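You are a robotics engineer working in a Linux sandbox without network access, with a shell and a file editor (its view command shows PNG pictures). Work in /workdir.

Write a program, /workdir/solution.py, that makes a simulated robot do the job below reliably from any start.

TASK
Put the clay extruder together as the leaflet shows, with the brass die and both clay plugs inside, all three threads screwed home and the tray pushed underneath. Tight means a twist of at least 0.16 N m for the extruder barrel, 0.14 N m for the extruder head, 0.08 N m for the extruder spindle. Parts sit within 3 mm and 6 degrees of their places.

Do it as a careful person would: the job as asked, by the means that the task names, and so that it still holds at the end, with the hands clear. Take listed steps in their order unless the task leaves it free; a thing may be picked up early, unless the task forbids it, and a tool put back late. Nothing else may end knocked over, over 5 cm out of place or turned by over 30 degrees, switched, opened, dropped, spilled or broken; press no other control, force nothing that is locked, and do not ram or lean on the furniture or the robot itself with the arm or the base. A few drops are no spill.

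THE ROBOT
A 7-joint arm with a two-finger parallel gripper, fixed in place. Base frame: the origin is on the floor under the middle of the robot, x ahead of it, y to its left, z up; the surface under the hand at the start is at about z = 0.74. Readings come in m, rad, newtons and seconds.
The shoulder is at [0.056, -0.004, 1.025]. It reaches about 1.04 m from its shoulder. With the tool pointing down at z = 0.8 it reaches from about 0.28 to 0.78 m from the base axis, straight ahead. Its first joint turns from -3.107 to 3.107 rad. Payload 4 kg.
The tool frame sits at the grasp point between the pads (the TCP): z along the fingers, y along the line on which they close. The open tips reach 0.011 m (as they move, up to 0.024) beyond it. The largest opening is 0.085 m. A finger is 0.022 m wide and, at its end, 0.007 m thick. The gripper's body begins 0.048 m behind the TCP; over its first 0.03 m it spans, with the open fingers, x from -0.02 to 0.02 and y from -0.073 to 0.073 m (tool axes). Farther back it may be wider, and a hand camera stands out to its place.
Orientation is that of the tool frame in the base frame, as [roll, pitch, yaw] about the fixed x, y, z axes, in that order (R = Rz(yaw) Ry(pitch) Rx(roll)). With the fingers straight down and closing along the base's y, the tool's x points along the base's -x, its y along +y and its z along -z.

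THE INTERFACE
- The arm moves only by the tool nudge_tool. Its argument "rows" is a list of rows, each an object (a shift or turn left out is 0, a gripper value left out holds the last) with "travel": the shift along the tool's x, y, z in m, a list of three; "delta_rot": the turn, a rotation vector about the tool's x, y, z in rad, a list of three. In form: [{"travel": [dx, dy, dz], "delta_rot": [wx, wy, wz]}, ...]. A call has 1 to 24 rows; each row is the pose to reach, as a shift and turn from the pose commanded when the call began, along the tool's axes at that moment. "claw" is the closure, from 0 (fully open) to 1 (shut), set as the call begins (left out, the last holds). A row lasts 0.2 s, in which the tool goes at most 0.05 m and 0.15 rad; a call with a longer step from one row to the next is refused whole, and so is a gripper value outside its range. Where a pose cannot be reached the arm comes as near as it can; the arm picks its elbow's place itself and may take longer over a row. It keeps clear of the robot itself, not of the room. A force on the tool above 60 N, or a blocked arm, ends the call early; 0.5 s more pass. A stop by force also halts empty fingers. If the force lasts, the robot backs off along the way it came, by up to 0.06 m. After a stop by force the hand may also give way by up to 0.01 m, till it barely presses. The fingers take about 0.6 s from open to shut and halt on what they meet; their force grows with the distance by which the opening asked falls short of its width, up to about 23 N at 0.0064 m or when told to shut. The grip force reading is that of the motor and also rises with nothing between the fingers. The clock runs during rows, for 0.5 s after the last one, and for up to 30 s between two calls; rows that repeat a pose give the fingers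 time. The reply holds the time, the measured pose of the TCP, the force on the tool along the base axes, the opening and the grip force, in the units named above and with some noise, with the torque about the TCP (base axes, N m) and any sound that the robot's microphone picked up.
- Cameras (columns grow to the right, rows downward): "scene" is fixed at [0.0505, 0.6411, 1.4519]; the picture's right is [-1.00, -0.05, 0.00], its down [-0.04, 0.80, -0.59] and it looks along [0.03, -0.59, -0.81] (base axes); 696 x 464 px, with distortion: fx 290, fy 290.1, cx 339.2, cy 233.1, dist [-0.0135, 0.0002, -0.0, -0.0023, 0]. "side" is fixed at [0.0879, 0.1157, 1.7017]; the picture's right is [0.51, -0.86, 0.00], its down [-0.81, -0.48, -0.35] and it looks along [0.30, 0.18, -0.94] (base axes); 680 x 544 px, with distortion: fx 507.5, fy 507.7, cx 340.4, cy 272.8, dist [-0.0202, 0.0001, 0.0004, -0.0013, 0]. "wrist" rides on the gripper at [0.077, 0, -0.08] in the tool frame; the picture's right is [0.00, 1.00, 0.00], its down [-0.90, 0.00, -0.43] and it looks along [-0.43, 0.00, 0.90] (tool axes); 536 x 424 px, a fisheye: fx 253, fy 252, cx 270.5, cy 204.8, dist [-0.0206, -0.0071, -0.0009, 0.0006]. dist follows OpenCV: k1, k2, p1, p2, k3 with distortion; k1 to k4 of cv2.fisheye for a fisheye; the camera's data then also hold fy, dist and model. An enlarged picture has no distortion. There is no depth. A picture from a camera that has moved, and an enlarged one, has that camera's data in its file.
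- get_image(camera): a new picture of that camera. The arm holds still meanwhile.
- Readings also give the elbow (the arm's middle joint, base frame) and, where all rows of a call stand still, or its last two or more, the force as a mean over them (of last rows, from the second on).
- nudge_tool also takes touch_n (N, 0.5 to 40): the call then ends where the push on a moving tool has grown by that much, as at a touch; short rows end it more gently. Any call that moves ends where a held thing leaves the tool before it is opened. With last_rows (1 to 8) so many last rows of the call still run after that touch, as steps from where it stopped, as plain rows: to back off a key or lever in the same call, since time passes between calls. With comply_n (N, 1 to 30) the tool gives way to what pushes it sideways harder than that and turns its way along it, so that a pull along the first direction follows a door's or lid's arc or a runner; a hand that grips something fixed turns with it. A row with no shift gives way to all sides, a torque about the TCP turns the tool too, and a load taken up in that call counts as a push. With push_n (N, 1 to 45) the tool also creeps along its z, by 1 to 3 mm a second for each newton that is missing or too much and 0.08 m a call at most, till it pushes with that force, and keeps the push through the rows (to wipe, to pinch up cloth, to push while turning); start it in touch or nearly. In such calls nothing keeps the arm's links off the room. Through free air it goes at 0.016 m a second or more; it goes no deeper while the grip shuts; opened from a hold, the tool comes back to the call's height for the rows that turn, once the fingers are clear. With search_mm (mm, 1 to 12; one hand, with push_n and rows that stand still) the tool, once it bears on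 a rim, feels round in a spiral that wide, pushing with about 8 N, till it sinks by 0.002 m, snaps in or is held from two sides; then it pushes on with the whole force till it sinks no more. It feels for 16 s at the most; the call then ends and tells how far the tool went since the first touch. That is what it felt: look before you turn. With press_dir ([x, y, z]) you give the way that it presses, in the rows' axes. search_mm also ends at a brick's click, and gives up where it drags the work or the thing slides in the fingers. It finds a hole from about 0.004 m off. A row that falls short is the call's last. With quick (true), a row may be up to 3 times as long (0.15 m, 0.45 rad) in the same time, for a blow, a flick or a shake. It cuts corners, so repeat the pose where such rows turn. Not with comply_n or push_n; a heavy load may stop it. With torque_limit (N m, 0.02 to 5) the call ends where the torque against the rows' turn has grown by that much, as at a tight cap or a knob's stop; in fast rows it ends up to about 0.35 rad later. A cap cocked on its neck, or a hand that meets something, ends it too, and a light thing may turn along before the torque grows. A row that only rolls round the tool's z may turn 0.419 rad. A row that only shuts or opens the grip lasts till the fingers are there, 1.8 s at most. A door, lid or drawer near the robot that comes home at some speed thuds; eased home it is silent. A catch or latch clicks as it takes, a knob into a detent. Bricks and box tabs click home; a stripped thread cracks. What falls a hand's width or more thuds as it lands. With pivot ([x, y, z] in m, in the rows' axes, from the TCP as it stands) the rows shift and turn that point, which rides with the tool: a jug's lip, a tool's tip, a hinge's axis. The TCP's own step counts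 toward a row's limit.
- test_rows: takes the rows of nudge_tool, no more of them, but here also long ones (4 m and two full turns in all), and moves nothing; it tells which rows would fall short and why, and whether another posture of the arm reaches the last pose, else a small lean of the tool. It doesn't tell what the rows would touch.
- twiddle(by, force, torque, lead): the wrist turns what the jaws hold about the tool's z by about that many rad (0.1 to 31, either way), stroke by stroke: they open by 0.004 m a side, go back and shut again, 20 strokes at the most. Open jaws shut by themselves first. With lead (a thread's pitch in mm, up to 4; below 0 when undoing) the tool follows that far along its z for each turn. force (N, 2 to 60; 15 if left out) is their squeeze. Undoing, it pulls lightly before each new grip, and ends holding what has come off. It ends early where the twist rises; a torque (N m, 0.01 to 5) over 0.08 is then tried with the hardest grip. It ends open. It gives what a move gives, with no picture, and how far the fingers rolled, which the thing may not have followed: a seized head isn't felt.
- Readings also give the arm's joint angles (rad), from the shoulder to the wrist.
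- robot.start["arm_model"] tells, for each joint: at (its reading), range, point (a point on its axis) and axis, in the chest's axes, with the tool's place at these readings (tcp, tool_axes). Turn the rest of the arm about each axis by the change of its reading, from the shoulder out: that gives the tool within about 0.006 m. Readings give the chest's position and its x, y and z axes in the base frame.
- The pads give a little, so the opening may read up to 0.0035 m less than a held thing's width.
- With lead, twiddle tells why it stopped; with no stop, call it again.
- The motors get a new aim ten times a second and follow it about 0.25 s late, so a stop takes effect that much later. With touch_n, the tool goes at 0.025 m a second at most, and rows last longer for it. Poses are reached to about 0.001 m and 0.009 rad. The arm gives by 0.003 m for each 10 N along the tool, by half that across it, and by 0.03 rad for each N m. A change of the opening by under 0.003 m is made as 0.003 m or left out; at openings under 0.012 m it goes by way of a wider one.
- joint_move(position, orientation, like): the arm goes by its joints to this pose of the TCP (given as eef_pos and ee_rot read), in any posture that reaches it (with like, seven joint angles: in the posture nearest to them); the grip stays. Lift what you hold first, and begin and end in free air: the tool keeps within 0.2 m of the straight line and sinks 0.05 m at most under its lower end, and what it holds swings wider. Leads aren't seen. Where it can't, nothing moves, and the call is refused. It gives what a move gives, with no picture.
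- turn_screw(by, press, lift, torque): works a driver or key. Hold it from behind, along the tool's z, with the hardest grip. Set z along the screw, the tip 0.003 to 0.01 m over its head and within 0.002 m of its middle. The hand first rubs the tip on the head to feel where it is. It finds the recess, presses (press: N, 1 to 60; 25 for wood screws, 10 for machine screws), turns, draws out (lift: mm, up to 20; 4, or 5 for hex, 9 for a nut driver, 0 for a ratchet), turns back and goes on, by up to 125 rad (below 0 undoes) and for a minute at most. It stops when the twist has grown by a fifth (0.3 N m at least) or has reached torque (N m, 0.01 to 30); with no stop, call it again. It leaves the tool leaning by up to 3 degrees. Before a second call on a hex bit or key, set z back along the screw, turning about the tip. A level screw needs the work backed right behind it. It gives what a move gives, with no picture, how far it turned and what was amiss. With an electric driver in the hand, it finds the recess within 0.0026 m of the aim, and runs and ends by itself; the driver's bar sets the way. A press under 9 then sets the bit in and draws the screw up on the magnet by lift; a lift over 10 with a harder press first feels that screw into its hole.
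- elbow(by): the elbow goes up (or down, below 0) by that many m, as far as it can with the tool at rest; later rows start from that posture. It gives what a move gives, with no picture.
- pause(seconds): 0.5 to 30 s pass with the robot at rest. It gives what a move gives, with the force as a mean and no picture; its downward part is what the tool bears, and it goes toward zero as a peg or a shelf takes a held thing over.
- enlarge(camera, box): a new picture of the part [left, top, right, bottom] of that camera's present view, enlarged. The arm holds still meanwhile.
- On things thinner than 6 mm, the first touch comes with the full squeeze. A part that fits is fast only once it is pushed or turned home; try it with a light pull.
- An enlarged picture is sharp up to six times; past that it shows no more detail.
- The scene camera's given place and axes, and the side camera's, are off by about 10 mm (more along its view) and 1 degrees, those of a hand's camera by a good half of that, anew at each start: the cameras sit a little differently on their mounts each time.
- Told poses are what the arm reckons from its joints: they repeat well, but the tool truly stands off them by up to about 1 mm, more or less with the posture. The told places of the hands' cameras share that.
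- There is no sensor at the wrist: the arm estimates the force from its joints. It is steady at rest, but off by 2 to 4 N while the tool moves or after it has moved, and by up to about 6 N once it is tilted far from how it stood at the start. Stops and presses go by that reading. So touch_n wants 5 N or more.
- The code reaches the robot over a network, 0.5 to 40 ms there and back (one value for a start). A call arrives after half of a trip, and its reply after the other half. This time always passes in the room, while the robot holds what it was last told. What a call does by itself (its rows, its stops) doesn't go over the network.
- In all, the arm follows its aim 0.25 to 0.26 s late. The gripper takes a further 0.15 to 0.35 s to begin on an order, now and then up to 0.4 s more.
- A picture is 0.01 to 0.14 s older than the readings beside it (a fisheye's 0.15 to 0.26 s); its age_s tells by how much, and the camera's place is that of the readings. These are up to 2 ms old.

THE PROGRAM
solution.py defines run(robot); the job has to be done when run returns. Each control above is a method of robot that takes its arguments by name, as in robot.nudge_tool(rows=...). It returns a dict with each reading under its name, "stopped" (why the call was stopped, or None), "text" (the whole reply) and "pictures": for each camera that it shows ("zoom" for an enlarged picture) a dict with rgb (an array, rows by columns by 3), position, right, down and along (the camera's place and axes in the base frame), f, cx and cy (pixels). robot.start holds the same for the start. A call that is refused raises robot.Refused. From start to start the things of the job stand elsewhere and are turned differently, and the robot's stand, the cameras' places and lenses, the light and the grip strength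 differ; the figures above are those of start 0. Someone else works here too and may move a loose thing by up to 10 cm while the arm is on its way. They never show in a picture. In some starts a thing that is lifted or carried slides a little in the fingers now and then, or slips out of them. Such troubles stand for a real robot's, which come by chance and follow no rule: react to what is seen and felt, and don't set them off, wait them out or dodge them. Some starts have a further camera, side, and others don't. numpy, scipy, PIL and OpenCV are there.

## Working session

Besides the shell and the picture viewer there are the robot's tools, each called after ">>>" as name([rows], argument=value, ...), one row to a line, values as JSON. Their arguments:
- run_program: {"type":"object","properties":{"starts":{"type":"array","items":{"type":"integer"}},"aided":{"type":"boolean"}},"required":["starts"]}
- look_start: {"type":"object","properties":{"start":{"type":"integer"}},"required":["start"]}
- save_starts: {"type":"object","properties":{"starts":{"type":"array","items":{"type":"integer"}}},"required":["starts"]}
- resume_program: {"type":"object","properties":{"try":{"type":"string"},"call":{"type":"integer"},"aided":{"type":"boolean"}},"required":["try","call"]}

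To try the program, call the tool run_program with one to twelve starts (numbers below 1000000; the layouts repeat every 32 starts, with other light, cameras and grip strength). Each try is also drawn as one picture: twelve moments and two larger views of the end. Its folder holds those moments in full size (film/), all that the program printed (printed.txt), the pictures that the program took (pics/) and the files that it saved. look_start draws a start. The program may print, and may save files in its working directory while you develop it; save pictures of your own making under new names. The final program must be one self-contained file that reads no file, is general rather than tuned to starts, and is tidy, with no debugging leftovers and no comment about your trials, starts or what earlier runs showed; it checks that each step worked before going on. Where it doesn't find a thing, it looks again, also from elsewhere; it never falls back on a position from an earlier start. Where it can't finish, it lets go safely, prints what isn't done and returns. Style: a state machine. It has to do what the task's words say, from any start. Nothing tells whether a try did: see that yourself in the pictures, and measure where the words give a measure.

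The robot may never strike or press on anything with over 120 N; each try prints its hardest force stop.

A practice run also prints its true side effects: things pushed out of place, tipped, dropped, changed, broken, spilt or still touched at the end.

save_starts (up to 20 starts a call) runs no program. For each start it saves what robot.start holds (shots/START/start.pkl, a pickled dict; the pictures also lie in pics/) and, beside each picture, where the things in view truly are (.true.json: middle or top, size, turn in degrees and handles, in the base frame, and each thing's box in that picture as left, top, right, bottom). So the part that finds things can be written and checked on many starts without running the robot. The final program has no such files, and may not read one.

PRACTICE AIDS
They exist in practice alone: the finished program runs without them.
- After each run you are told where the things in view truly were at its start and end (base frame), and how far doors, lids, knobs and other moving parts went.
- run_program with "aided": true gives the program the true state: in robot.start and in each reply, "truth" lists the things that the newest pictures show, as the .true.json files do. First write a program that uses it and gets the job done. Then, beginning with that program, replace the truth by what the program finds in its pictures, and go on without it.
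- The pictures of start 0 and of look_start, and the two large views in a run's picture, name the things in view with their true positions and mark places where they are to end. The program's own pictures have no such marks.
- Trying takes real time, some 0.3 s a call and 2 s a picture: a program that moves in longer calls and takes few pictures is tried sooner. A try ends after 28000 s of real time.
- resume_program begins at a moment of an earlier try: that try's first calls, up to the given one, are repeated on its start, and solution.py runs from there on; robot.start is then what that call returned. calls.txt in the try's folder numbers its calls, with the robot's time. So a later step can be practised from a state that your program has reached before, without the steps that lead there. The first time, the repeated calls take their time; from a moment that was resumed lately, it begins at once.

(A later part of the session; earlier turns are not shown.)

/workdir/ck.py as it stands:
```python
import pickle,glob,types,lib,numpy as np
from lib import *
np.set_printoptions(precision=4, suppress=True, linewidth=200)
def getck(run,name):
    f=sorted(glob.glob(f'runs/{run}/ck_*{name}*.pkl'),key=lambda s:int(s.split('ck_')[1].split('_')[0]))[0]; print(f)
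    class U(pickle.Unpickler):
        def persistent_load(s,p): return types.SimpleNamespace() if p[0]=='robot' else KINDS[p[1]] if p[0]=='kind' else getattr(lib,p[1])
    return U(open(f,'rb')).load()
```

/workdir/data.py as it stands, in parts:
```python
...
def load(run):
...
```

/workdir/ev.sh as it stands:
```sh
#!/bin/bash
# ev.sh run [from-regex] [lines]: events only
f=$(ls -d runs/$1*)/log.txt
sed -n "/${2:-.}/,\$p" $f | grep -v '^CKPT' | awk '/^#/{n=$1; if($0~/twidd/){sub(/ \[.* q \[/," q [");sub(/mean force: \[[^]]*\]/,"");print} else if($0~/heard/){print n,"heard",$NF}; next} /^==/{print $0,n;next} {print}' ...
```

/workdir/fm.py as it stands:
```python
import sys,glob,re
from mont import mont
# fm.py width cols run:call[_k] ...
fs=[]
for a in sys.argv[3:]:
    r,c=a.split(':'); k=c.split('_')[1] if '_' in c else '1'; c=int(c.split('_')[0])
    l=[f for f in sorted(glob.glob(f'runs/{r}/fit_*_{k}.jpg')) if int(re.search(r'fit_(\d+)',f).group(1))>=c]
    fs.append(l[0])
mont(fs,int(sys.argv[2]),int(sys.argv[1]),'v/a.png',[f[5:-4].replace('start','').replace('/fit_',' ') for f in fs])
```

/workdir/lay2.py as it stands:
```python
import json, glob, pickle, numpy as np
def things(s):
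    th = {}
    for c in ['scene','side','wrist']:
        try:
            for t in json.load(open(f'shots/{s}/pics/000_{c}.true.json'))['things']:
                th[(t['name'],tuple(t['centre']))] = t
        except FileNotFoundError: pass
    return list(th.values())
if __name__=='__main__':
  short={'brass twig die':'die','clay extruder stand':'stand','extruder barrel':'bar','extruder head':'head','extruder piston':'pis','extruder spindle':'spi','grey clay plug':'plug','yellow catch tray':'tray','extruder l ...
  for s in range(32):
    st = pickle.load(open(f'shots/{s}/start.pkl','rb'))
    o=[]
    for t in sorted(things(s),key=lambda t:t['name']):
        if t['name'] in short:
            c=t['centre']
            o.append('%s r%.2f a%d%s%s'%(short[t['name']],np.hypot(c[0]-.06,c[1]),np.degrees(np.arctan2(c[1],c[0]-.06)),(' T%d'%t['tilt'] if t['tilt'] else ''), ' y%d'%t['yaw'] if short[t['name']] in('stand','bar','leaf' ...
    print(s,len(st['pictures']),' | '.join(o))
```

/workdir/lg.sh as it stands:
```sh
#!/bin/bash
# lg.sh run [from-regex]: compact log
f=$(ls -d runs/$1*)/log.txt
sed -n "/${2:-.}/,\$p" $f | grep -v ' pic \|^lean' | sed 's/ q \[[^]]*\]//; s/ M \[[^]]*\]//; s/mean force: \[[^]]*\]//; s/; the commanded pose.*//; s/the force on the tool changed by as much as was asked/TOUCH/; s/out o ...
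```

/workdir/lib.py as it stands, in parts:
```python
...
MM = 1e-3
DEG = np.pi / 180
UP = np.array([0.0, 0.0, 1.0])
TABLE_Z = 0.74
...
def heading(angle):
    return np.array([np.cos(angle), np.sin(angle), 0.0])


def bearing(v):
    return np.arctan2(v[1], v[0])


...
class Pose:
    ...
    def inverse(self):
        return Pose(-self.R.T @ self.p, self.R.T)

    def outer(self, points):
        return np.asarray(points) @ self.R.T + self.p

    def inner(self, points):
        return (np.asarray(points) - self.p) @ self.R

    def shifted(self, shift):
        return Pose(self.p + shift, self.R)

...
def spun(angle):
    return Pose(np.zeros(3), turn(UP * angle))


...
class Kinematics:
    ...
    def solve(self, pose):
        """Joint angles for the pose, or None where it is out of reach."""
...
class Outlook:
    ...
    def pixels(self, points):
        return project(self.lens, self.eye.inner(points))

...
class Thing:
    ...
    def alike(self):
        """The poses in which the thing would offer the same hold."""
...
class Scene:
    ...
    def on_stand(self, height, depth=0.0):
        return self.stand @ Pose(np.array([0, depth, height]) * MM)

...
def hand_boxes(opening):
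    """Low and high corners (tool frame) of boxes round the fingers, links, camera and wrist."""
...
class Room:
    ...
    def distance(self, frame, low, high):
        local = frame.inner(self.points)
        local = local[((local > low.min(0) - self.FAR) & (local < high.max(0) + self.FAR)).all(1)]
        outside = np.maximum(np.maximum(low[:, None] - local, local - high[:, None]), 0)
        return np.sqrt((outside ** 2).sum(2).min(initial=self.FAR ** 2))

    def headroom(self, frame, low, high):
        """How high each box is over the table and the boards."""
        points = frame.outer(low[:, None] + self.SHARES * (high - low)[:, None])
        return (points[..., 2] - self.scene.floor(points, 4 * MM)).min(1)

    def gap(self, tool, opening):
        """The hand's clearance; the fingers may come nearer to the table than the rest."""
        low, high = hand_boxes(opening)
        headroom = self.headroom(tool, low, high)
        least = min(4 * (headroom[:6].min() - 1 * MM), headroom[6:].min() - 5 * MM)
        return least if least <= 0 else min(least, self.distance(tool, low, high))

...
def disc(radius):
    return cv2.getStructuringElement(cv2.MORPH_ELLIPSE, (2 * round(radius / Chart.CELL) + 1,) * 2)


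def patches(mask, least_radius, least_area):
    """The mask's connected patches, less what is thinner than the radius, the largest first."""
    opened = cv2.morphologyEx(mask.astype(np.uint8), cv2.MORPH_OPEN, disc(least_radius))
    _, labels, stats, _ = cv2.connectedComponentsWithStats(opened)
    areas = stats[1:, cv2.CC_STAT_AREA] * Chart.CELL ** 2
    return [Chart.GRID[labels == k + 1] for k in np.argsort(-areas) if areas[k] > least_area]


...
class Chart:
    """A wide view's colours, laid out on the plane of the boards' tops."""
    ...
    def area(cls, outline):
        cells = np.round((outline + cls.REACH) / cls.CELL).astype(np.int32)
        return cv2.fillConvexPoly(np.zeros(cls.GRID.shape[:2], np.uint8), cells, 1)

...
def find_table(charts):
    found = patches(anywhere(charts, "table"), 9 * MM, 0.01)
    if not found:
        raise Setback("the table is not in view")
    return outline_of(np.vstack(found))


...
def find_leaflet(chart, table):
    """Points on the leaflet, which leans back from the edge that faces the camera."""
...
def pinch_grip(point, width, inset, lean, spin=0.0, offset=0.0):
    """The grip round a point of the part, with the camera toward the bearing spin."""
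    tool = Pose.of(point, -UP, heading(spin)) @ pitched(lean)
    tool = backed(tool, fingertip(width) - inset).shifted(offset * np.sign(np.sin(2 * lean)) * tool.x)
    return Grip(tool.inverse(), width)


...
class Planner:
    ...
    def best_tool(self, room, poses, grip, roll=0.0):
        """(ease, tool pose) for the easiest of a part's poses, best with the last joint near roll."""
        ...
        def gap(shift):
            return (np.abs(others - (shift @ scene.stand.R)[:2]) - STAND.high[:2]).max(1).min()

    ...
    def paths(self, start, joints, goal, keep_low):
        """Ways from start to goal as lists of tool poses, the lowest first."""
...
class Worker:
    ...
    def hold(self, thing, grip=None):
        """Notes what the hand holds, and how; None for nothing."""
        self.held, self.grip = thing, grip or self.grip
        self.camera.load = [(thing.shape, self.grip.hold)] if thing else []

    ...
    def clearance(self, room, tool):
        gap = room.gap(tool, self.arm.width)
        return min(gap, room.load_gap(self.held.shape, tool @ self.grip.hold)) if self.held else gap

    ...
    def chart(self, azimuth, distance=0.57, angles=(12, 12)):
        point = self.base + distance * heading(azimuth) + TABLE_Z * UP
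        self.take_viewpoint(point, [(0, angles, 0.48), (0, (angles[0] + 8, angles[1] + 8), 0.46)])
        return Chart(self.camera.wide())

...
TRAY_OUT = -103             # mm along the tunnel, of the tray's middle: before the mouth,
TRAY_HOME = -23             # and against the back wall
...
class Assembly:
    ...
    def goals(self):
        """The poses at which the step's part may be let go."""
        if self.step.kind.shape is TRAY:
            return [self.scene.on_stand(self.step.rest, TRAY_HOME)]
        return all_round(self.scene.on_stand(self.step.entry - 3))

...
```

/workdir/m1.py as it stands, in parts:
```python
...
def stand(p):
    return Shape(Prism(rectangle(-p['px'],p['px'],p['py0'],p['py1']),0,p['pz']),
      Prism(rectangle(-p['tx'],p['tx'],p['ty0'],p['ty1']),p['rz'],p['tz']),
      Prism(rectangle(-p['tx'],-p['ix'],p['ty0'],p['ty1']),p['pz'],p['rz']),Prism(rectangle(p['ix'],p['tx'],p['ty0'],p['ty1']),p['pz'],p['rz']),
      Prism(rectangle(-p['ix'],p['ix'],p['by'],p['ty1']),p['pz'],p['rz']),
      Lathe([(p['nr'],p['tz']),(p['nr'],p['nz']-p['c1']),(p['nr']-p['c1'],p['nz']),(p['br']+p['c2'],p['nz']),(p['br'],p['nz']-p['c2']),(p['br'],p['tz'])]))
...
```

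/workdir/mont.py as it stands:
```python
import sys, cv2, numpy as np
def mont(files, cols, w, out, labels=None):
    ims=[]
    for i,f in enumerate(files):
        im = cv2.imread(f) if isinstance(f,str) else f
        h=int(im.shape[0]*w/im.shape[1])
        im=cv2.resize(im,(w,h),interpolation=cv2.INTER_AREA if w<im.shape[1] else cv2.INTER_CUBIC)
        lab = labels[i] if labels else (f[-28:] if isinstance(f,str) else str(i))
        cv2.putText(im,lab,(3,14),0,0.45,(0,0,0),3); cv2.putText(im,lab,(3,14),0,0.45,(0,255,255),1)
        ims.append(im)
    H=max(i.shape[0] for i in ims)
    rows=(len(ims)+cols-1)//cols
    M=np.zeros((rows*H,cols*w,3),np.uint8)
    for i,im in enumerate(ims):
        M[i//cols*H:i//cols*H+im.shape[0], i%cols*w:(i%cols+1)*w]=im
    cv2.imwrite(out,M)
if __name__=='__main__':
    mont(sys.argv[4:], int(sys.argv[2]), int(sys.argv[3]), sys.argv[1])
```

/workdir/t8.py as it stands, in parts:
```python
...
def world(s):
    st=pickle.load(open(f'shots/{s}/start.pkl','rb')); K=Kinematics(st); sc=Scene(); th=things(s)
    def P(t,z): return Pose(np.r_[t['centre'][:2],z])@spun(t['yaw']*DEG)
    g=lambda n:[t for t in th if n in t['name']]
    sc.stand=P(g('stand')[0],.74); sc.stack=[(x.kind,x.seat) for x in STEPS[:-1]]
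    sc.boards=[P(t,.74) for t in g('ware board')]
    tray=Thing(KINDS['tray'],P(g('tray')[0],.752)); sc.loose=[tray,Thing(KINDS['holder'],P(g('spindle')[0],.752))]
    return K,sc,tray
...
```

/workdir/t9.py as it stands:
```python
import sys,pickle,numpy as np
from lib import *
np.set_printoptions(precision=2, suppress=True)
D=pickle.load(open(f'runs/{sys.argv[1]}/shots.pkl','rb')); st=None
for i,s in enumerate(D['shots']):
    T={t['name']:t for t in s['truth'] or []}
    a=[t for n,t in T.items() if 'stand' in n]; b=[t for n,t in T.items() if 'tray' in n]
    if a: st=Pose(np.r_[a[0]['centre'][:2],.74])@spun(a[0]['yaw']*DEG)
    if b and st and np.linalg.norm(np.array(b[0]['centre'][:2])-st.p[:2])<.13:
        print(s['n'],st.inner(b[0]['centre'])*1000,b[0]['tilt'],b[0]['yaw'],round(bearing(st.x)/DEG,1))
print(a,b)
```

View /workdir/v/a.png

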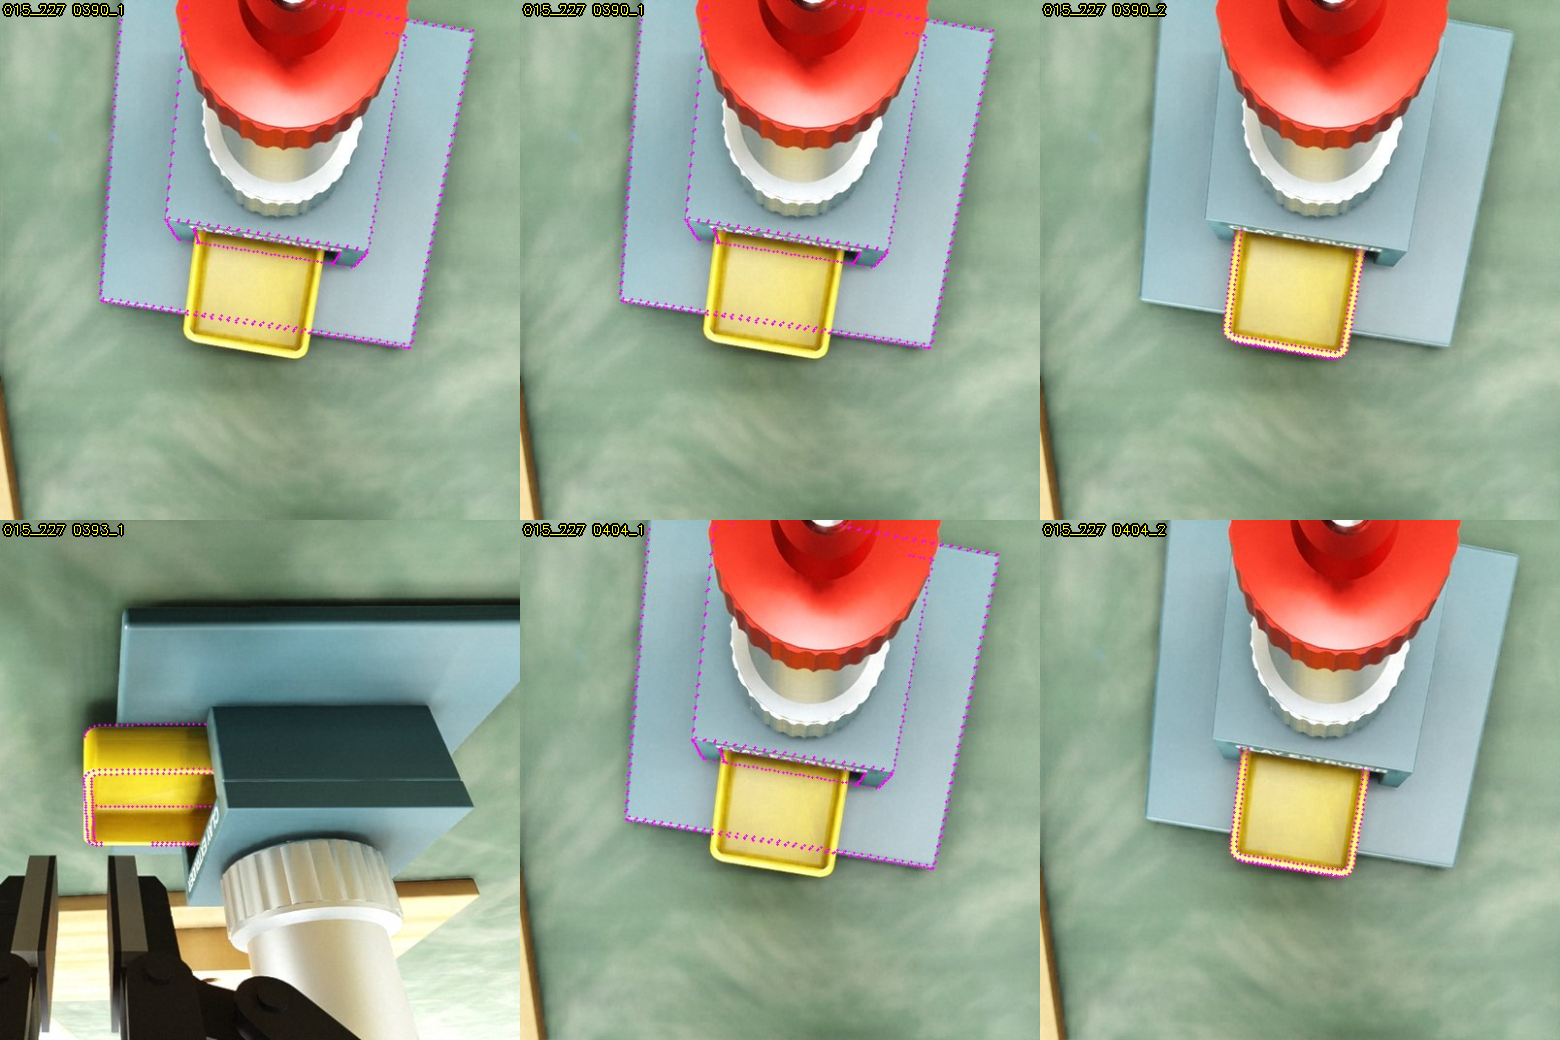

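```bash
cd /workdir && ls runs/015_start227/fit_03[5-7]*; python3 fm.py 520 3 015_start227:357 015_start227:362 015_start227:362_2 015_start227:376 015_start227:377 015_start227:377_2; for r in 142 143 149 152 158 224; do echo $r; ./ev.sh 015_start$r 'FETCH tray' 120 | grep -v '^==\|share\|refind\|identify\|survey' | head -12| cut -c1-150; python3 t9.py 015_start$r | head -5; done
```

```text
runs/015_start227/fit_0357_1.jpg
runs/015_start227/fit_0362_1.jpg
runs/015_start227/fit_0362_2.jpg
runs/015_start227/fit_0366_1.jpg
runs/015_start227/fit_0367_1.jpg
runs/015_start227/fit_0367_2.jpg
runs/015_start227/fit_0374_1.jpg
runs/015_start227/fit_0376_1.jpg
runs/015_start227/fit_0377_1.jpg
runs/015_start227/fit_0377_2.jpg
142
take tray lean 32 0.81 [-0.884 0.695 1.513] tilt 0.3 1.2
SETBACK lifting the tray was stopped: stopped in row 5: the held thing left the tool; the commanded pose is now the measured one
take tray lean 32 0.77 [0.934 1.136 0.871 ] tilt 0.6 1.7
SETBACK the fingers met something on their way to the tray
take tray lean 32 0.62 [0.688 0.440 1.215] tilt 1.3 2.1
hold tray 0.86 87 0.87 90 [-0.7 -0.1 -0.9 -0.8 1. -0.5] [-0.9 -0.1 -0.3 -1.4 1.2 -0.8]
sight stand 0.75 83 [ 0.1 -1. 0.5]
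hold tray 0.97 109 0.98 109 [-0.4 -0.6 1.1 -0.2 0.5 -0.2] [-0.4 -0.6 1.2 -0.4 0.7 -0.2]
seated [ -0.675 -22.630 12.162] [-4.6 -3.1 -0.4] None
tray 0.51 [0.401 0.360 0.002] 0.78 miss [-0.085 0.102 ] yaw 0.362
511 [  -1.73 -102.05   48.  ] 2 132.0 -48.0
512 [  -1.73 -102.05   48.  ] 2 132.0 -48.0
523 [ -0.23 -22.67  21.  ] 0 133.0 -48.0
[{'name': 'clay extruder stand', 'centre': [0.448, 0.527, 0.772], 'size': [0.15, 0.13, 0.064], 'yaw': -48.0, 'tilt': 0, 'foot_top_z': [0.74, 0.804]}] [{'name': 'yellow catch tray', 'centre': [0.431, 0.512, 0.761], 'size': [0.056, 0.11, 0.02], 'yaw': 133.0, 'tilt': 0, 'foot_top_z': [0.751, 0.771]}]
143
take tray lean 32 0.85 [-0.289 2.324 -0.278] tilt 1.7 1.2
hold tray 0.86 90 0.88 95 [0.1 0.3 1.2 1. 0.3 0.6] [-0.2 0.3 1.8 1.6 0.2 1. ]
sight stand 0.69 64 [-0.1 -0. 0.5]
hold tray 0.93 103 0.94 105 [ 0.2 0.1 -0.4 0. 0.5 0. ] [ 0. -0. 0. 0.4 0.9 0.2]
seated [ 0.806 -22.835 10.307] [-1.4 -4.2 0.3] None
tray 0.42 [-0.146 0.055 -0.025] 0.78 miss [0.915 0.172] yaw -0.552
427 [   1.26 -102.92   48.  ] 2 -34.0 -33.0
428 [   0.71 -102.08   48.  ] 2 -34.0 -33.0
442 [  0.28 -22.47  21.  ] 0 -33.0 -33.0
[{'name': 'clay extruder stand', 'centre': [0.566, 0.403, 0.772], 'size': [0.15, 0.13, 0.064], 'yaw': -33.0, 'tilt': 0, 'foot_top_z': [0.74, 0.804]}] [{'name': 'yellow catch tray', 'centre': [0.554, 0.384, 0.761], 'size': [0.056, 0.11, 0.02], 'yaw': -33.0, 'tilt': 0, 'foot_top_z': [0.751, 0.771]}]
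149
take tray lean 32 0.84 [-2.101 0.836 0.573] tilt 0.7 0.7
SETBACK the fingers met something on their way to the tray
take tray lean 32 0.83 [-0.067 0.285 1.823] tilt 0.5 0.6
hold tray 0.8 80 0.8 81 [ 0.1 -0. -0.6 -0.8 -0.4 -0.5] [ 0.2 -0.1 -0.8 -1.2 -0. -0.7]
sight stand 0.72 60 [ 0.6 -0.2 0.4]
hold tray 0.86 92 0.81 79 [ 0.5 0.1 0.1 0.1 -0.1 0.1] [ 1.4 -0. -1.9 0.5 -0. 0.3]
seated [ 0.694 -22.833 12.236] [-1.2 -2. 0.4] stopped in row 10: the force on the tool changed by as much as was asked; the commanded pose now lies on
tray 0.46 [ 1.085 0.673 -0.083] 0.83 miss [0.905 0.166] yaw -0.049
389 [   1.09 -101.91   45.  ] 1 -48.0 -48.0
390 [   1.09 -101.91   45.  ] 1 -48.0 -48.0
403 [  0.44 -21.93  21.  ] 0 -48.0 -48.0
[{'name': 'clay extruder stand', 'centre': [0.541, 0.453, 0.772], 'size': [0.15, 0.13, 0.064], 'yaw': -48.0, 'tilt': 0, 'foot_top_z': [0.74, 0.804]}] [{'name': 'yellow catch tray', 'centre': [0.525, 0.438, 0.761], 'size': [0.056, 0.11, 0.02], 'yaw': -48.0, 'tilt': 0, 'foot_top_z': [0.751, 0.771]}]
152
take tray lean 32 0.86 [ 0.424 -0.786 0.562] tilt 0.4 0.7
hold tray 0.84 86 0.88 93 [-0.4 -0. 0.7 0.4 -0.3 0.2] [-0.8 -0.2 1.7 1.4 -0.5 0.9]
sight stand 0.74 82 [-0.4 -0.9 -0.3]
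hold tray 0.93 104 0.94 105 [-0.4 0.1 0.7 0.1 0. 0. ] [-0.6 -0.1 1.3 0.5 0.1 0.3]
seated [ 1.027 -21.753 11.399] [-2.3 -0.6 -0.9] None
tray 0.5 [ 0.862 0.490 -0.309] 0.81 miss [0.399 0.027] yaw -0.465
379 [  -0.42 -102.65   47.  ] 1 -43.0 -42.0
380 [  -0.42 -102.65   47.  ] 1 -43.0 -42.0
391 [  0.23 -22.67  21.  ] 0 -43.0 -42.0
[{'name': 'clay extruder stand', 'centre': [0.466, 0.529, 0.772], 'size': [0.15, 0.13, 0.064], 'yaw': -42.0, 'tilt': 0, 'foot_top_z': [0.74, 0.804]}] [{'name': 'yellow catch tray', 'centre': [0.451, 0.512, 0.761], 'size': [0.056, 0.11, 0.02], 'yaw': -43.0, 'tilt': 0, 'foot_top_z': [0.751, 0.771]}]
158
take tray lean 32 0.81 [ 0.279 1.507 -0.049] tilt 2.0 0.6
hold tray 0.64 44 0.88 91 [-2.6 -0.1 -0.2 -0.8 -0. -0.5] [-0.6 -0.2 1.3 -1.1 -0.4 -0.7]
sight stand 0.7 72 [-0.4 -1.2 0.8]
hold tray 0.84 83 0.86 88 [ 0.4 -0.6 -1.7 -1.3 0.1 -0.8] [-0.7 -0.9 1.4 -1.3 0.9 -0.9]
seated [ -0.027 -22.478 11.604] [-5.5 -3.8 0.7] None
tray 0.51 [-0.321 -0.330 0.122] 0.77 miss [-0.855 0.252] yaw 0.167
332 [  -0.25 -103.39   48.  ] 1 133.0 -48.0
333 [  -0.25 -103.39   48.  ] 1 133.0 -48.0
347 [ -0.97 -22.    21.  ] 0 132.0 -48.0
[{'name': 'clay extruder stand', 'centre': [0.492, 0.484, 0.772], 'size': [0.15, 0.13, 0.064], 'yaw': -48.0, 'tilt': 0, 'foot_top_z': [0.74, 0.804]}] [{'name': 'yellow catch tray', 'centre': [0.475, 0.47, 0.761], 'size': [0.056, 0.11, 0.02], 'yaw': 132.0, 'tilt': 0, 'foot_top_z': [0.751, 0.771]}]
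224
take tray lean 32 0.66 [ 0.162 -1.747 0.360] tilt 1.2 0.5
hold tray 0.61 32 0.74 61 [-1.5 0.1 -1.5 0.8 -1.8 -0.5] [-2.5 0.1 -3.4 0.7 -6.8 -0.5]
SETBACK the tray cannot be brought to its place as it is held
SETBACK the tray cannot be brought to its place as it is held
SETBACK the tray cannot be brought to its place as it is held
tray 0.59 [ 0.891 -1.236 -0.153 ] 0.07 miss [4.132 1.145] yaw 1.403
take tray lean 32 0.47 [ 2.125 -3.987 -0.605] tilt 2.1 2.1
hold tray 0.68 46 0.7 50 [-2.7 0.4 -0.5 -0.4 -1.2 0.2] [-2.1 0.2 -3.4 -0.2 -3.8 0.1]
SETBACK no clear way for the arm
sight stand 0.56 44 [ 3. -0.1 -0.2]
hold tray 0.72 54 0.71 50 [ 0.7 -0.1 -1. 0. -1. -0. ] [ 0.6 -0.1 -0.9 -0.1 -1.2 0.1]
seated [ 0.562 -24.301 12.410] [-3.8 -4.4 4.6] None
318 [ 50.49  13.08 266.  ] 32 -132.0 -47.0
321 [ 51.9   13.13 265.  ] 32 -133.0 -47.0
370 [ 52.53  15.28 266.  ] 34 -133.0 -47.0
372 [  -5.56 -104.2    48.  ] 3 -48.0 -47.0
373 [  -5.56 -104.2    48.  ] 3 -48.0 -47.0
```

View /workdir/v/a.png

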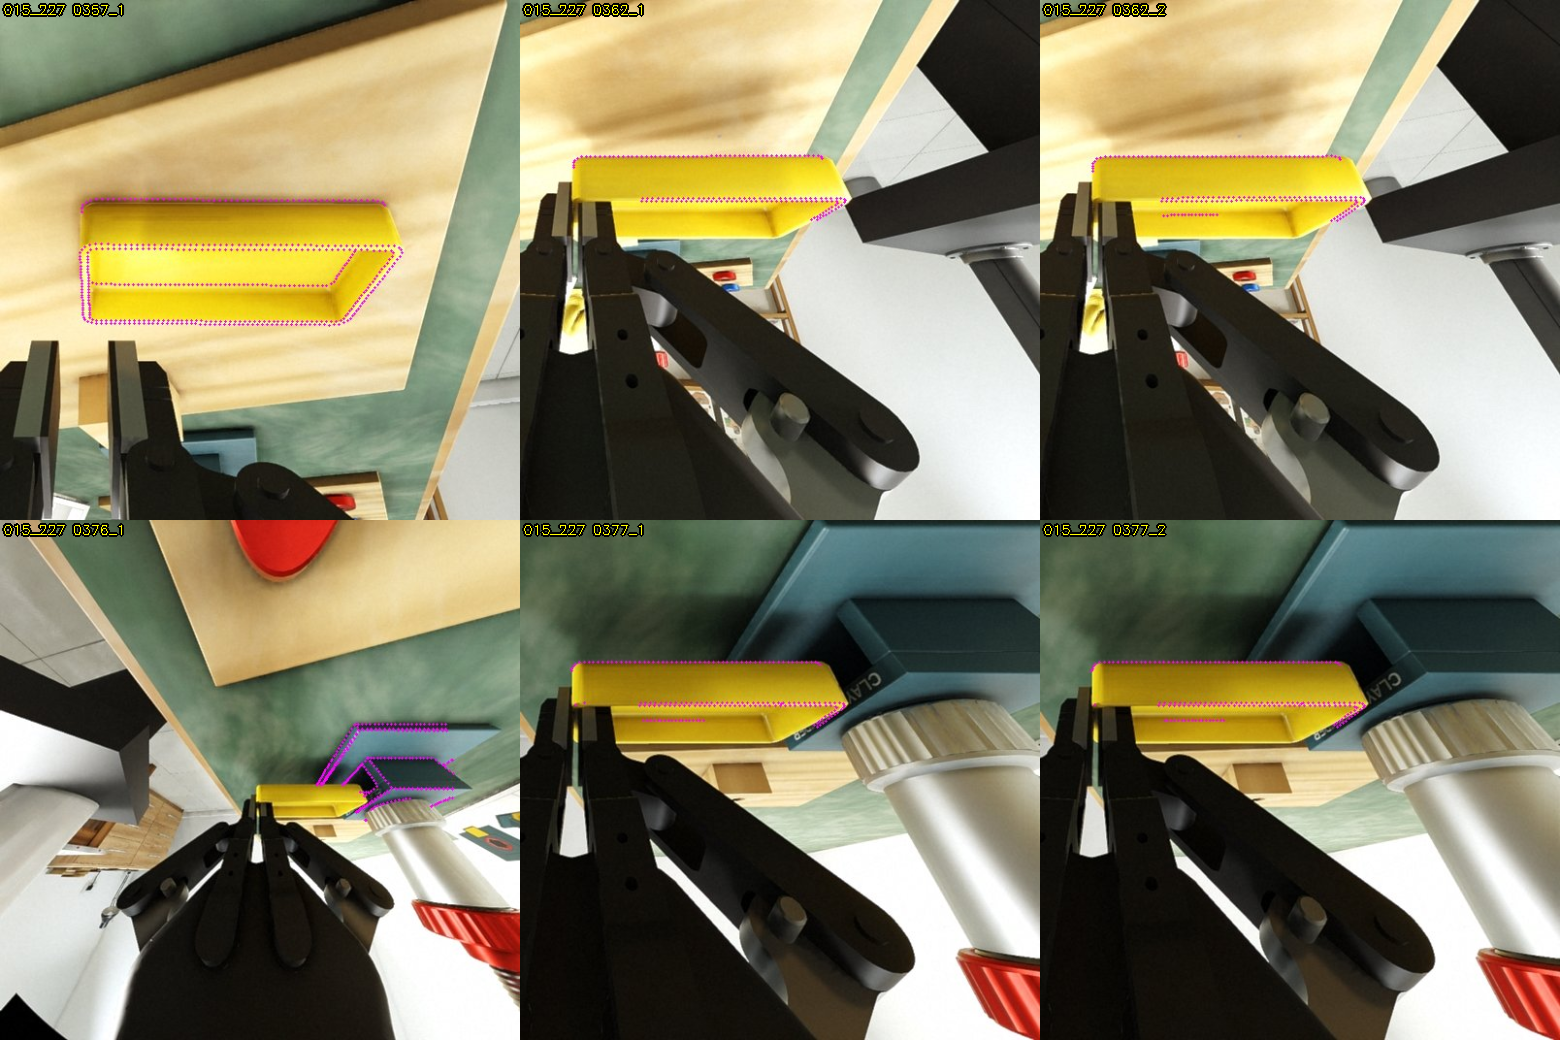

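```bash
cd /workdir && ./lg.sh 015_start149 '^== FETCH tray' 200 | head -14; ./lg.sh 015_start142 '^== FETCH tray' 200 | grep -v 'identify\|survey' | head -14;  ./lg.sh 015_start142 '^== FETCH tray' 200 | grep -B4 -A1 'met something'; cat > t10.py <<'E'
from ck import *
A=getck('015_start227','319_RECOVER'); H=A.hand; sc=A.scene; P=A.planner
room=sc.room(H.held)
ease,tool=P.best_tool(room,A.goals(),H.grip); print(ease)
tool=tool.shifted((TRAY_OUT - TRAY_HOME) * MM * sc.stand.y + 0.028 * UP)
print('start',H.clearance(room,A.arm.pose),'goal',H.clearance(room,tool),room.gap(tool,A.arm.width), sc.stand.inner(A.arm.pose.p),sc.stand.inner(tool.p),A.arm.joints,P.kinematics.solve(tool))
for k,poses in enumerate(P.paths(A.arm.pose,A.arm.joints,tool,True)):
    c=np.array([H.clearance(room,p) for p in poses]); 
    if k%4==0: print(k,len(c),c.argmin(),c.min(),sc.stand.inner(poses[c.argmin()].p),room.gap(poses[c.argmin()],A.arm.width))
E
python3 t10.py
```

```text
== FETCH tray
CKPT FETCH_tray 348
#349 826.1/1148 nudge 2 {'claw': 0.852} [407.3 330. 986.3] F [-0.2, 1.1, 0.6] w12.9 g0 
#350 829.5/1151 nudge 14 [725.1 249.6 842.6] F [-1.0, -1.0, -0.5] w12.9 g0 
#351 830.5/1151 elbow 0 {'by': 0.3} [725. 249.8 842.5] F [-1.4, -1.0, -0.5] w12.9 g0 OOR: row 1
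take tray lean 32 0.84 [-2.1016 0.8369 0.5734] tilt 0.7 0.7
#353 831.6/1153 nudge 2 [733.3 237.6 817.5] F [0.1, -1.3, -0.3] w12.9 g0 
#354 833.6/1155 nudge 9 {'touch_n': 7.0} [742.9 226.9 798. ] F [0.7, -0.3, 1.7] w12.9 g0 stopped in row 8: TOUCH
SETBACK the fingers met something on their way to the tray
== RECOVER tray
CKPT RECOVER_tray 354
#355 835.7/1157 pause 0 {'seconds': 1.5} [742.2 227.2 797.9] F [1.2, -0.2, 2.3] w12.9 g0 
#356 836.8/1158 nudge 2 {'claw': 0.778} [742. 227.3 797.8] F [0.5, -0.4, 2.9] w18.6 g0 
#357 837.9/1159 nudge 3 [733.3 237.1 817.6] F [-0.2, -2.5, -0.4] w18.6 g0 
== FETCH tray
CKPT FETCH_tray 428
#429 889.7/1197 nudge 2 {'claw': 0.852} [337.7 383.3 989.4] F [-3.3, -1.8, 0.5] w12.8 g0 
#430 893.2/1199 nudge 15 [704.2 357.2 841.2] F [0.7, -0.6, 0.6] w12.8 g0 
#431 894.6/1200 elbow 0 {'by': 0.3} [704.2 357.7 841.7] F [0.7, -0.2, -0.3] w12.8 g0 OOR: row 1
take tray lean 32 0.81 [-0.8842 0.6955 1.5131] tilt 0.3 1.2
#433 895.6/1201 nudge 2 [712.3 346. 817.5] F [0.4, -0.9, 0.5] w12.8 g0 
#434 897.9/1203 nudge 9 {'touch_n': 7.0} [728.5 330.6 784.4] F [1.0, 0.3, -1.8] w12.8 g0 
#435 899.2/1204 nudge 2 {'claw': 1.0} [728.5 330.6 784.6] F [1.2, 0.2, -1.7] w3.2 g24 
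#436 900.9/1206 nudge 5 [728.9 331.3 825.5] F [-1.7, 1.4, -0.3] w0.0 g23 stopped in row 5: the held thing left the tool
SETBACK lifting the tray was stopped: stopped in row 5: the held thing left the tool
== RECOVER tray
CKPT RECOVER_tray 436
#437 902.9/1208 pause 0 {'seconds': 1.5} [728.8 331.2 825.3] F [-1.5, 1.2, -0.6] w0.0 g23 
#469 946.3/1250 elbow 0 {'by': 0.3} [703.8 361.2 843.8] F [2.3, 1.1, -2.4] w13.2 g0 OOR: row 1
take tray lean 32 0.77 [0.9344 1.136 0.871 ] tilt 0.6 1.7
#471 947.3/1252 nudge 2 [714.4 352.1 816.6] F [-1.0, -0.5, 0.0] w13.2 g0 
#472 949.3/1254 nudge 9 {'touch_n': 7.0} [725.5 343. 798.5] F [0.2, -0.6, 2.9] w13.2 g0 stopped in row 8: TOUCH
SETBACK the fingers met something on their way to the tray
== RECOVER tray
runs/015_start227/ck_319_RECOVER_tray.pkl
1.0251079593085344
start 0.03 goal 0.013999999999447947 0.03 [0.315  0.1126 0.0824] [ 0.0168 -0.1571  0.0673] [ 0.459  1.038 -0.103  1.049  0.747  1.054  1.415] [ 0.4192  0.6142 -0.      2.073  -0.741   0.6836 -0.731 ]
0 23 6 -0.023814233942785257 [0.2165 0.0192 0.0389] -0.00340529323937799
4 24 6 -0.012452150303397302 [0.2202 0.0206 0.0515] 0.0
8 26 6 0.0 [0.2392 0.0384 0.0821] 0.014872754587416282
12 30 16 0.0 [ 0.1074 -0.0784  0.137 ] 0.03
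16 33 17 0.0 [ 0.1103 -0.0761  0.1634] 0.03
20 34 18 0.0 [ 0.098  -0.0864  0.1922] 0.03
24 38 32 0.00313015610448137 [ 0.0081 -0.14    0.1568] 0.03
28 40 34 0.0 [ 0.0068 -0.1361  0.1594] 0.03
32 43 37 0.0 [ 0.0055 -0.1315  0.1695] 0.03
36 50 42 0.0 [ 0.0027 -0.1208  0.2262] 0.03
40 58 51 0.0 [ 0.0012 -0.1143  0.214 ] 0.03
44 51 44 0.0 [ 0.0001 -0.1082  0.2133] 0.03
```

```bash
cd /workdir && cat > t8b.py <<'E'
from t8 import *
opts=[(16,6),(24,5),(32,8),(32,3),(40,0)]
for s in range(32):
    try: K,sc,tray=world(s)
    except IndexError: print(s,'-'); continue
    pl=Planner(K,sc); room=sc.room(tray); o=[]
    for lean,off in opts:
      r=[]
      for sg in (1,-1):
        best=(0,0,0)
        for spin in (0,np.pi):
            side=-sg*np.cos(spin)
            g=pinch_grip(np.array([side*off,-53.7,14])*MM,2.6*MM,4*MM,sg*lean*DEG,spin,0)
            a=pl.best_tool(room,tray.alike(),g)[0]; b=pl.best_tool(room,[sc.on_stand(10,-23)],g)[0]
            best=max(best,(min(a,b),a,b))
        r.append('%.1f/%.1f'%best[1:])
      o.append('%d,%d: '%(lean,off)+' '.join(r))
    print(s,'r%.2f'%np.linalg.norm((tray.centre-K.base)[:2]),' | '.join(o))
E
python3 t8b.py
```

```text
0 r0.61 16,6: 1.9/0.0 1.9/0.0 | 24,5: 1.8/0.0 1.8/0.0 | 32,8: 1.8/1.1 1.7/1.2 | 32,3: 1.8/1.1 1.7/1.1 | 40,0: 1.6/1.1 1.7/1.2
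1 r0.74 16,6: 1.9/0.0 1.9/0.0 | 24,5: 1.9/0.0 1.9/0.0 | 32,8: 1.9/1.1 1.8/1.2 | 32,3: 1.9/1.1 1.8/1.1 | 40,0: 1.8/1.1 1.8/1.0
2 r0.74 16,6: 1.9/0.0 1.9/0.0 | 24,5: 1.9/0.0 1.9/0.0 | 32,8: 1.9/1.1 1.8/1.2 | 32,3: 1.9/1.1 1.8/1.1 | 40,0: 1.9/1.1 1.5/1.1
3 r0.65 16,6: 1.9/0.0 1.8/0.0 | 24,5: 1.8/0.0 1.8/0.0 | 32,8: 1.8/1.1 1.7/1.2 | 32,3: 1.8/1.1 1.7/1.1 | 40,0: 1.6/1.1 1.7/1.2
4 r0.72 16,6: 1.9/0.0 1.9/0.0 | 24,5: 1.8/0.0 1.8/0.0 | 32,8: 1.5/1.0 1.5/1.1 | 32,3: 1.5/1.0 1.5/1.0 | 40,0: 1.5/1.1 1.5/1.1
5 r0.66 16,6: 1.9/0.0 1.8/0.0 | 24,5: 1.8/0.0 1.8/0.0 | 32,8: 1.7/1.1 1.8/1.2 | 32,3: 1.7/1.1 1.8/1.1 | 40,0: 1.6/1.1 1.7/1.2
6 r0.69 16,6: 1.9/0.0 1.8/0.0 | 24,5: 1.8/0.0 1.8/0.0 | 32,8: 1.7/1.1 1.7/1.2 | 32,3: 1.7/1.1 1.7/1.1 | 40,0: 1.6/1.1 1.7/1.2
7 r0.66 16,6: 1.9/0.0 1.8/0.0 | 24,5: 1.8/0.0 1.8/0.0 | 32,8: 1.8/1.1 1.7/1.2 | 32,3: 1.8/1.0 1.7/1.1 | 40,0: 1.6/1.1 1.7/1.2
8 r0.55 16,6: 1.8/0.0 1.9/0.0 | 24,5: 1.8/0.0 1.9/0.0 | 32,8: 1.7/1.0 1.7/1.1 | 32,3: 1.7/1.0 1.7/1.1 | 40,0: 1.5/1.0 1.7/1.1
9 r0.69 16,6: 1.9/0.0 1.9/0.0 | 24,5: 1.9/0.0 1.9/0.0 | 32,8: 1.8/1.1 1.8/1.2 | 32,3: 1.8/1.1 1.8/1.1 | 40,0: 1.8/1.1 1.9/1.2
10 r0.68 16,6: 1.9/0.0 1.9/0.0 | 24,5: 1.9/0.0 1.9/0.0 | 32,8: 1.8/1.1 1.8/1.2 | 32,3: 1.8/1.1 1.8/1.1 | 40,0: 1.8/1.1 1.9/1.1
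11 r0.69 16,6: 1.9/0.0 1.8/0.0 | 24,5: 1.9/0.0 1.9/0.0 | 32,8: 1.9/1.1 1.7/1.2 | 32,3: 1.9/1.1 1.7/1.1 | 40,0: 1.8/1.1 1.9/1.2
12 r0.69 16,6: 1.9/0.0 1.8/0.0 | 24,5: 1.9/0.0 1.9/0.0 | 32,8: 1.9/1.1 1.7/1.2 | 32,3: 1.9/1.1 1.7/1.1 | 40,0: 1.9/1.1 1.9/1.2
13 r0.72 16,6: 1.9/0.0 1.8/0.0 | 24,5: 1.8/0.0 1.8/0.0 | 32,8: 1.7/1.1 1.8/1.2 | 32,3: 1.7/1.1 1.8/1.1 | 40,0: 1.6/1.1 1.6/1.1
14 r0.70 16,6: 1.9/0.0 1.9/0.0 | 24,5: 1.9/0.0 1.9/0.0 | 32,8: 1.7/1.1 1.7/1.2 | 32,3: 1.7/1.1 1.7/1.1 | 40,0: 1.7/1.1 1.8/1.2
15 r0.77 16,6: 1.9/0.0 1.8/0.0 | 24,5: 1.9/0.0 1.9/0.0 | 32,8: 1.9/1.1 1.8/1.2 | 32,3: 1.9/1.1 1.8/1.1 | 40,0: 1.9/1.1 0.0/1.2
16 r0.64 16,6: 1.9/0.0 1.9/0.0 | 24,5: 1.8/0.0 1.8/0.0 | 32,8: 1.8/1.1 1.8/1.2 | 32,3: 1.8/1.1 1.8/1.1 | 40,0: 1.7/1.1 1.7/1.2
17 r0.63 16,6: 1.9/0.0 1.9/0.0 | 24,5: 1.8/0.0 1.8/0.0 | 32,8: 1.8/1.1 1.7/1.2 | 32,3: 1.8/1.1 1.7/1.1 | 40,0: 1.6/1.1 1.7/1.2
18 r0.61 16,6: 1.9/0.0 1.9/0.0 | 24,5: 1.8/0.0 1.8/0.0 | 32,8: 1.6/1.1 1.7/1.2 | 32,3: 1.6/1.0 1.7/1.1 | 40,0: 1.6/1.0 1.7/1.2
19 r0.70 16,6: 1.9/0.0 1.8/0.0 | 24,5: 1.8/0.0 1.8/0.0 | 32,8: 1.8/1.1 1.8/1.2 | 32,3: 1.7/1.1 1.8/1.1 | 40,0: 1.6/1.1 1.7/1.2
20 r0.73 16,6: 1.9/0.0 1.9/0.0 | 24,5: 1.9/0.0 1.8/0.0 | 32,8: 1.8/1.1 1.8/1.2 | 32,3: 1.8/1.1 1.8/1.1 | 40,0: 1.8/1.1 1.9/1.1
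21 r0.78 16,6: 1.8/0.0 1.8/0.0 | 24,5: 1.8/0.0 1.8/0.0 | 32,8: 1.7/1.1 1.8/1.1 | 32,3: 1.7/1.0 1.8/1.1 | 40,0: 1.6/1.0 0.0/1.1
22 r0.72 16,6: 1.9/0.0 1.9/0.0 | 24,5: 1.9/0.0 1.8/0.0 | 32,8: 1.8/1.1 1.8/1.1 | 32,3: 1.8/1.0 1.8/1.1 | 40,0: 1.8/1.1 1.9/0.6
23 r0.70 16,6: 1.9/0.0 1.8/0.0 | 24,5: 1.9/0.0 1.9/0.0 | 32,8: 1.8/1.1 1.7/1.1 | 32,3: 1.8/1.0 1.7/1.0 | 40,0: 1.8/1.1 1.9/0.0
24 r0.70 16,6: 1.9/0.0 1.9/0.0 | 24,5: 1.9/0.0 1.9/0.0 | 32,8: 1.4/1.1 1.4/1.2 | 32,3: 1.4/1.1 1.4/1.1 | 40,0: 1.4/1.1 1.4/1.2
25 r0.71 16,6: 1.9/0.0 1.8/0.0 | 24,5: 1.8/0.0 1.8/0.0 | 32,8: 1.7/1.1 1.7/1.2 | 32,3: 1.7/1.1 1.7/1.1 | 40,0: 1.6/1.1 1.7/1.0
26 r0.66 16,6: 1.8/0.0 1.8/0.0 | 24,5: 1.8/0.0 1.8/0.0 | 32,8: 1.7/1.1 1.8/1.2 | 32,3: 1.7/1.1 1.8/1.1 | 40,0: 1.6/1.1 1.7/1.1
27 r0.62 16,6: 1.9/0.0 1.9/0.0 | 24,5: 1.8/0.0 1.8/0.0 | 32,8: 1.7/1.1 1.7/1.2 | 32,3: 1.7/1.0 1.7/1.1 | 40,0: 1.6/1.0 1.7/1.1
28 r0.68 16,6: 1.9/0.0 1.8/0.0 | 24,5: 1.8/0.0 1.8/0.0 | 32,8: 1.7/1.1 1.8/1.2 | 32,3: 1.7/1.1 1.8/1.1 | 40,0: 1.6/1.1 1.7/1.2
29 r0.71 16,6: 1.9/0.0 1.9/0.0 | 24,5: 1.9/0.0 1.9/0.0 | 32,8: 1.8/1.1 1.8/1.2 | 32,3: 1.8/1.1 1.8/1.1 | 40,0: 1.8/1.1 1.8/1.2
30 r0.71 16,6: 1.9/0.0 1.9/0.0 | 24,5: 1.9/0.0 1.9/0.0 | 32,8: 1.7/1.1 1.7/1.2 | 32,3: 1.7/1.1 1.7/1.1 | 40,0: 1.7/1.1 1.7/1.2
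31 r0.71 16,6: 1.9/0.0 1.9/0.0 | 24,5: 1.9/0.0 1.9/0.0 | 32,8: 1.8/1.1 1.8/1.2 | 32,3: 1.8/1.1 1.8/1.1 | 40,0: 1.8/1.1 1.8/1.1
```

```bash
cd /workdir && cat > t8c.py <<'E'
from t8 import *
np.set_printoptions(precision=1,suppress=True,linewidth=200)
K,sc,tray=world(0); room=sc.room(tray)
for lean in (28,32,36,40,45,50):
    g=pinch_grip(np.array([0,-53.7,15])*MM,2.6*MM,4*MM,lean*DEG,0,0)
    tool=sc.on_stand(10,-23)@g.hold.inverse()
    for w in (.003,.0126):
        lo,hi=hand_boxes(w)
        print(lean,w,np.array([room.distance(tool,lo[k:k+1],hi[k:k+1]) for k in range(len(lo))])*1000,room.headroom(tool,lo,hi)[[0,3,-1]]*1000)
E
python3 t8c.py
```

```text
28 0.003 [15.2 18.9 30.   7.4 12.6 24.2 30.  30.  30.  30.   9.   7.   2.8 26.6 20.2 11.6 30.  30.  10.1] [ 16.3   6.3 146.1]
28 0.0126 [19.5 22.5 30.   6.3 12.5 19.4 30.  30.  30.  30.   4.6  7.1  2.3 21.9 20.2 11.6 30.  30.  10.1] [ 16.2   6.2 146.1]
32 0.003 [14.9 18.3 30.   7.1 11.9 24.2 30.  30.  30.  30.   8.7 11.6  3.6 26.3 25.4 16.  30.  30.  11.9] [ 15.8   5.8 140.9]
32 0.0126 [19.2 22.  30.   6.  11.8 19.4 30.  30.  30.  30.   3.9 12.4  2.7 21.5 25.4 16.  30.  30.  11.9] [ 15.7   5.7 140.9]
36 0.003 [14.6 17.8 30.   6.6 11.1 24.2 30.  30.  30.  30.   8.7 16.5  5.6 26.2 29.5 21.7 30.  30.  18.5] [ 15.3   5.3 145.1]
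36 0.0126 [19.1 21.6 30.   5.4 11.  19.4 30.  30.  30.  30.   3.9 17.5  3.7 21.4 29.5 21.7 30.  30.  18.5] [ 15.2   5.2 145.1]
40 0.003 [14.4 17.3 30.   6.2 10.3 24.2 30.  30.  30.  30.   8.7 21.3  7.9 26.2 30.  27.9 30.  30.  27.6] [ 14.9   4.9 138.7]
40 0.0126 [18.9 21.2 30.   4.9 10.2 19.4 30.  30.  30.  30.   3.9 22.5  6.3 21.4 30.  27.9 30.  30.  27.6] [ 14.8   4.8 138.7]
45 0.003 [14.3 16.8 30.   5.7  9.4 24.2 30.  30.  30.  30.   8.7 23.8  7.9 26.2 30.  30.  30.  30.  30. ] [ 14.4   4.4 130. ]
45 0.0126 [18.8 20.7 30.   4.3  9.3 19.4 30.  30.  30.  30.   3.9 25.5  9.  21.4 30.  30.  30.  30.  30. ] [ 14.3   4.3 130. ]
50 0.003 [14.3 16.3 28.4  5.5  8.5 24.2 30.  30.  30.  30.   8.7 26.8  7.2 26.2 30.  30.  30.  30.  30. ] [ 14.    4.  120.4]
50 0.0126 [18.8 20.3 30.   4.1  8.4 19.4 30.  30.  30.  30.   3.9 28.5  8.3 21.4 30.  30.  30.  30.  30. ] [ 13.9   3.9 120.4]
```

```bash
cd /workdir && cat data.py; cat > t11.py <<'E'
import sys,glob,lib
from data import *; from mont import mont
from lay2 import things
def new_leaflet(chart, table):
    paper = np.any([chart.masks[colour] for colour in ("grey", "red", "teal")], 0) & (Chart.area(table) > 0)
    paper = cv2.morphologyEx(paper.astype(np.uint8), cv2.MORPH_CLOSE, disc(6 * MM))
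    for patch in patches(ndimage.binary_fill_holes(paper), 33 * MM, 0.03)[:1]:
        feet = []
        for angle in bearing(patch.mean(0) - chart.eye) + np.arange(-50, 51) * DEG:
            depth = np.sort(patch @ heading(angle))
            marks = depth[0] + np.arange(0, 0.08, 1.5 * MM)
            before, at, after = (np.searchsorted(depth, marks + k * 9 * MM) for k in (-1, 0, 1))
            widening = (after - at) - (at - before)
            feet.append((widening.max(), angle, marks[widening.argmax()]))
        _, angle, depth = max(feet)
        foot = Pose(depth * heading(angle) + TABLE_Z * UP) @ spun(angle - np.pi / 2)
        x, y, _ = foot.inner(patch).T
        along = x[(y > 0.015) & (y < 0.035)]
        along = np.arange(along.min() - 0.02, along.max() + 0.02, 8 * MM)
        return foot.outer([[x, 0.36 * z, z] for x in along for z in np.arange(0, 0.28, 8 * MM)]),paper
    return np.zeros((0, 3)),paper
ims=[];names=[]
for r in sorted(glob.glob('runs/01[345]_*')):
    run=r[5:]; s=int(run.split('start')[1]); start,cam,views=load(run)
    wide=[v for v in views if v.lens.get('model')=='fisheye']
    zs=[v.n for v in views if v.lens.get('model')!='fisheye']
    wide=[v for v in wide if v.n>zs[3]][:4]
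    if len(wide)<4 or run.startswith('014'): continue
    charts=[Chart(v) for v in wide]; table=find_table(charts)
    t=[t for t in things(s%32) if 'leaflet' in t['name']][0]; P=Pose(np.r_[t['centre'][:2],.74])@spun(t['yaw']*DEG)
    old=find_leaflet(charts[2],table); new,paper=new_leaflet(charts[2],table)
    f=lambda p:np.round(P.inner(p[p[:,2]<.741][[0,-1]])[:,:2]*1000).ravel() if len(p) else None
    print(run,t['size'],f(old),f(new))
    im=wide[2].rgb[:,:,::-1].copy()
    for p in wide[2].pixels(new[::3]): cv2.circle(im,tuple(np.round(p).astype(int).tolist()),0,(255,0,255),-1)
    ims.append(im); names.append(run)
mont(ims,4,400,'v/a.png',names)
E
python3 t11.py
```

```text
import pickle, cv2, numpy as np, types
from lib import *
np.set_printoptions(precision=4, suppress=True, linewidth=200)
def load(run):
    D=pickle.load(open(f'runs/{run}/shots.pkl','rb'))
    cam=types.SimpleNamespace(load=[]); views=[]
    for s in D['shots']:
        pc=dict(s['pic']); pc['rgb']=cv2.imdecode(np.frombuffer(pc['jpg'],np.uint8),1)[:,:,::-1].copy()
        st=s['state']
        cam.arm=types.SimpleNamespace(pose=Pose(np.array(st['eef_pos']),Rotation.from_euler('xyz',st['ee_rot']).as_matrix()),width=st['width'])
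        if not hasattr(cam,'lens'):
            cam.lens=pc; cam.told_mount=cam.mount=cam.arm.pose.inverse()@picture_pose(pc)
        v=View(cam,pc); v.tag=s['tag']; v.truth=s['truth']; v.n=s['n']; v.i=len(views); v.kind=s['kind']; v.opt=s.get('opt',{}); views.append(v)
    return D['start'],cam,views
def truth(start,views,name):
    for tr in [start.get('truth')]+[v.truth for v in views]:
        l=[t for t in tr or [] if name in t['name']]
        if l: return l

import os, lib
def calib(run,start,cam,views):
    fn='v/cal_%s.pkl'%run
    if run and os.path.exists(fn):
        cam.mount,S=pickle.load(open(fn,'rb')); return S
    t=truth(start,views,'stand')[0]
    S=calibrate(cam,[v for v in views if v.tag=='cal'][:4],np.array(t['centre'])+[.012,-.01,0])
    if run: pickle.dump((cam.mount,S),open(fn,'wb'))
    return STraceback (most recent call last):
  File "/workdir/t11.py", line 30, in <module>
    t=[t for t in things(s%32) if 'leaflet' in t['name']][0]; P=Pose(np.r_[t['centre'][:2],.74])@spun(t['yaw']*DEG)
      ~~~~~~~~~~~~~~~~~~~~~~~~~~~~~~~~~~~~~~~~~~~~~~~~~~~^^^
IndexError: list index out of range
```

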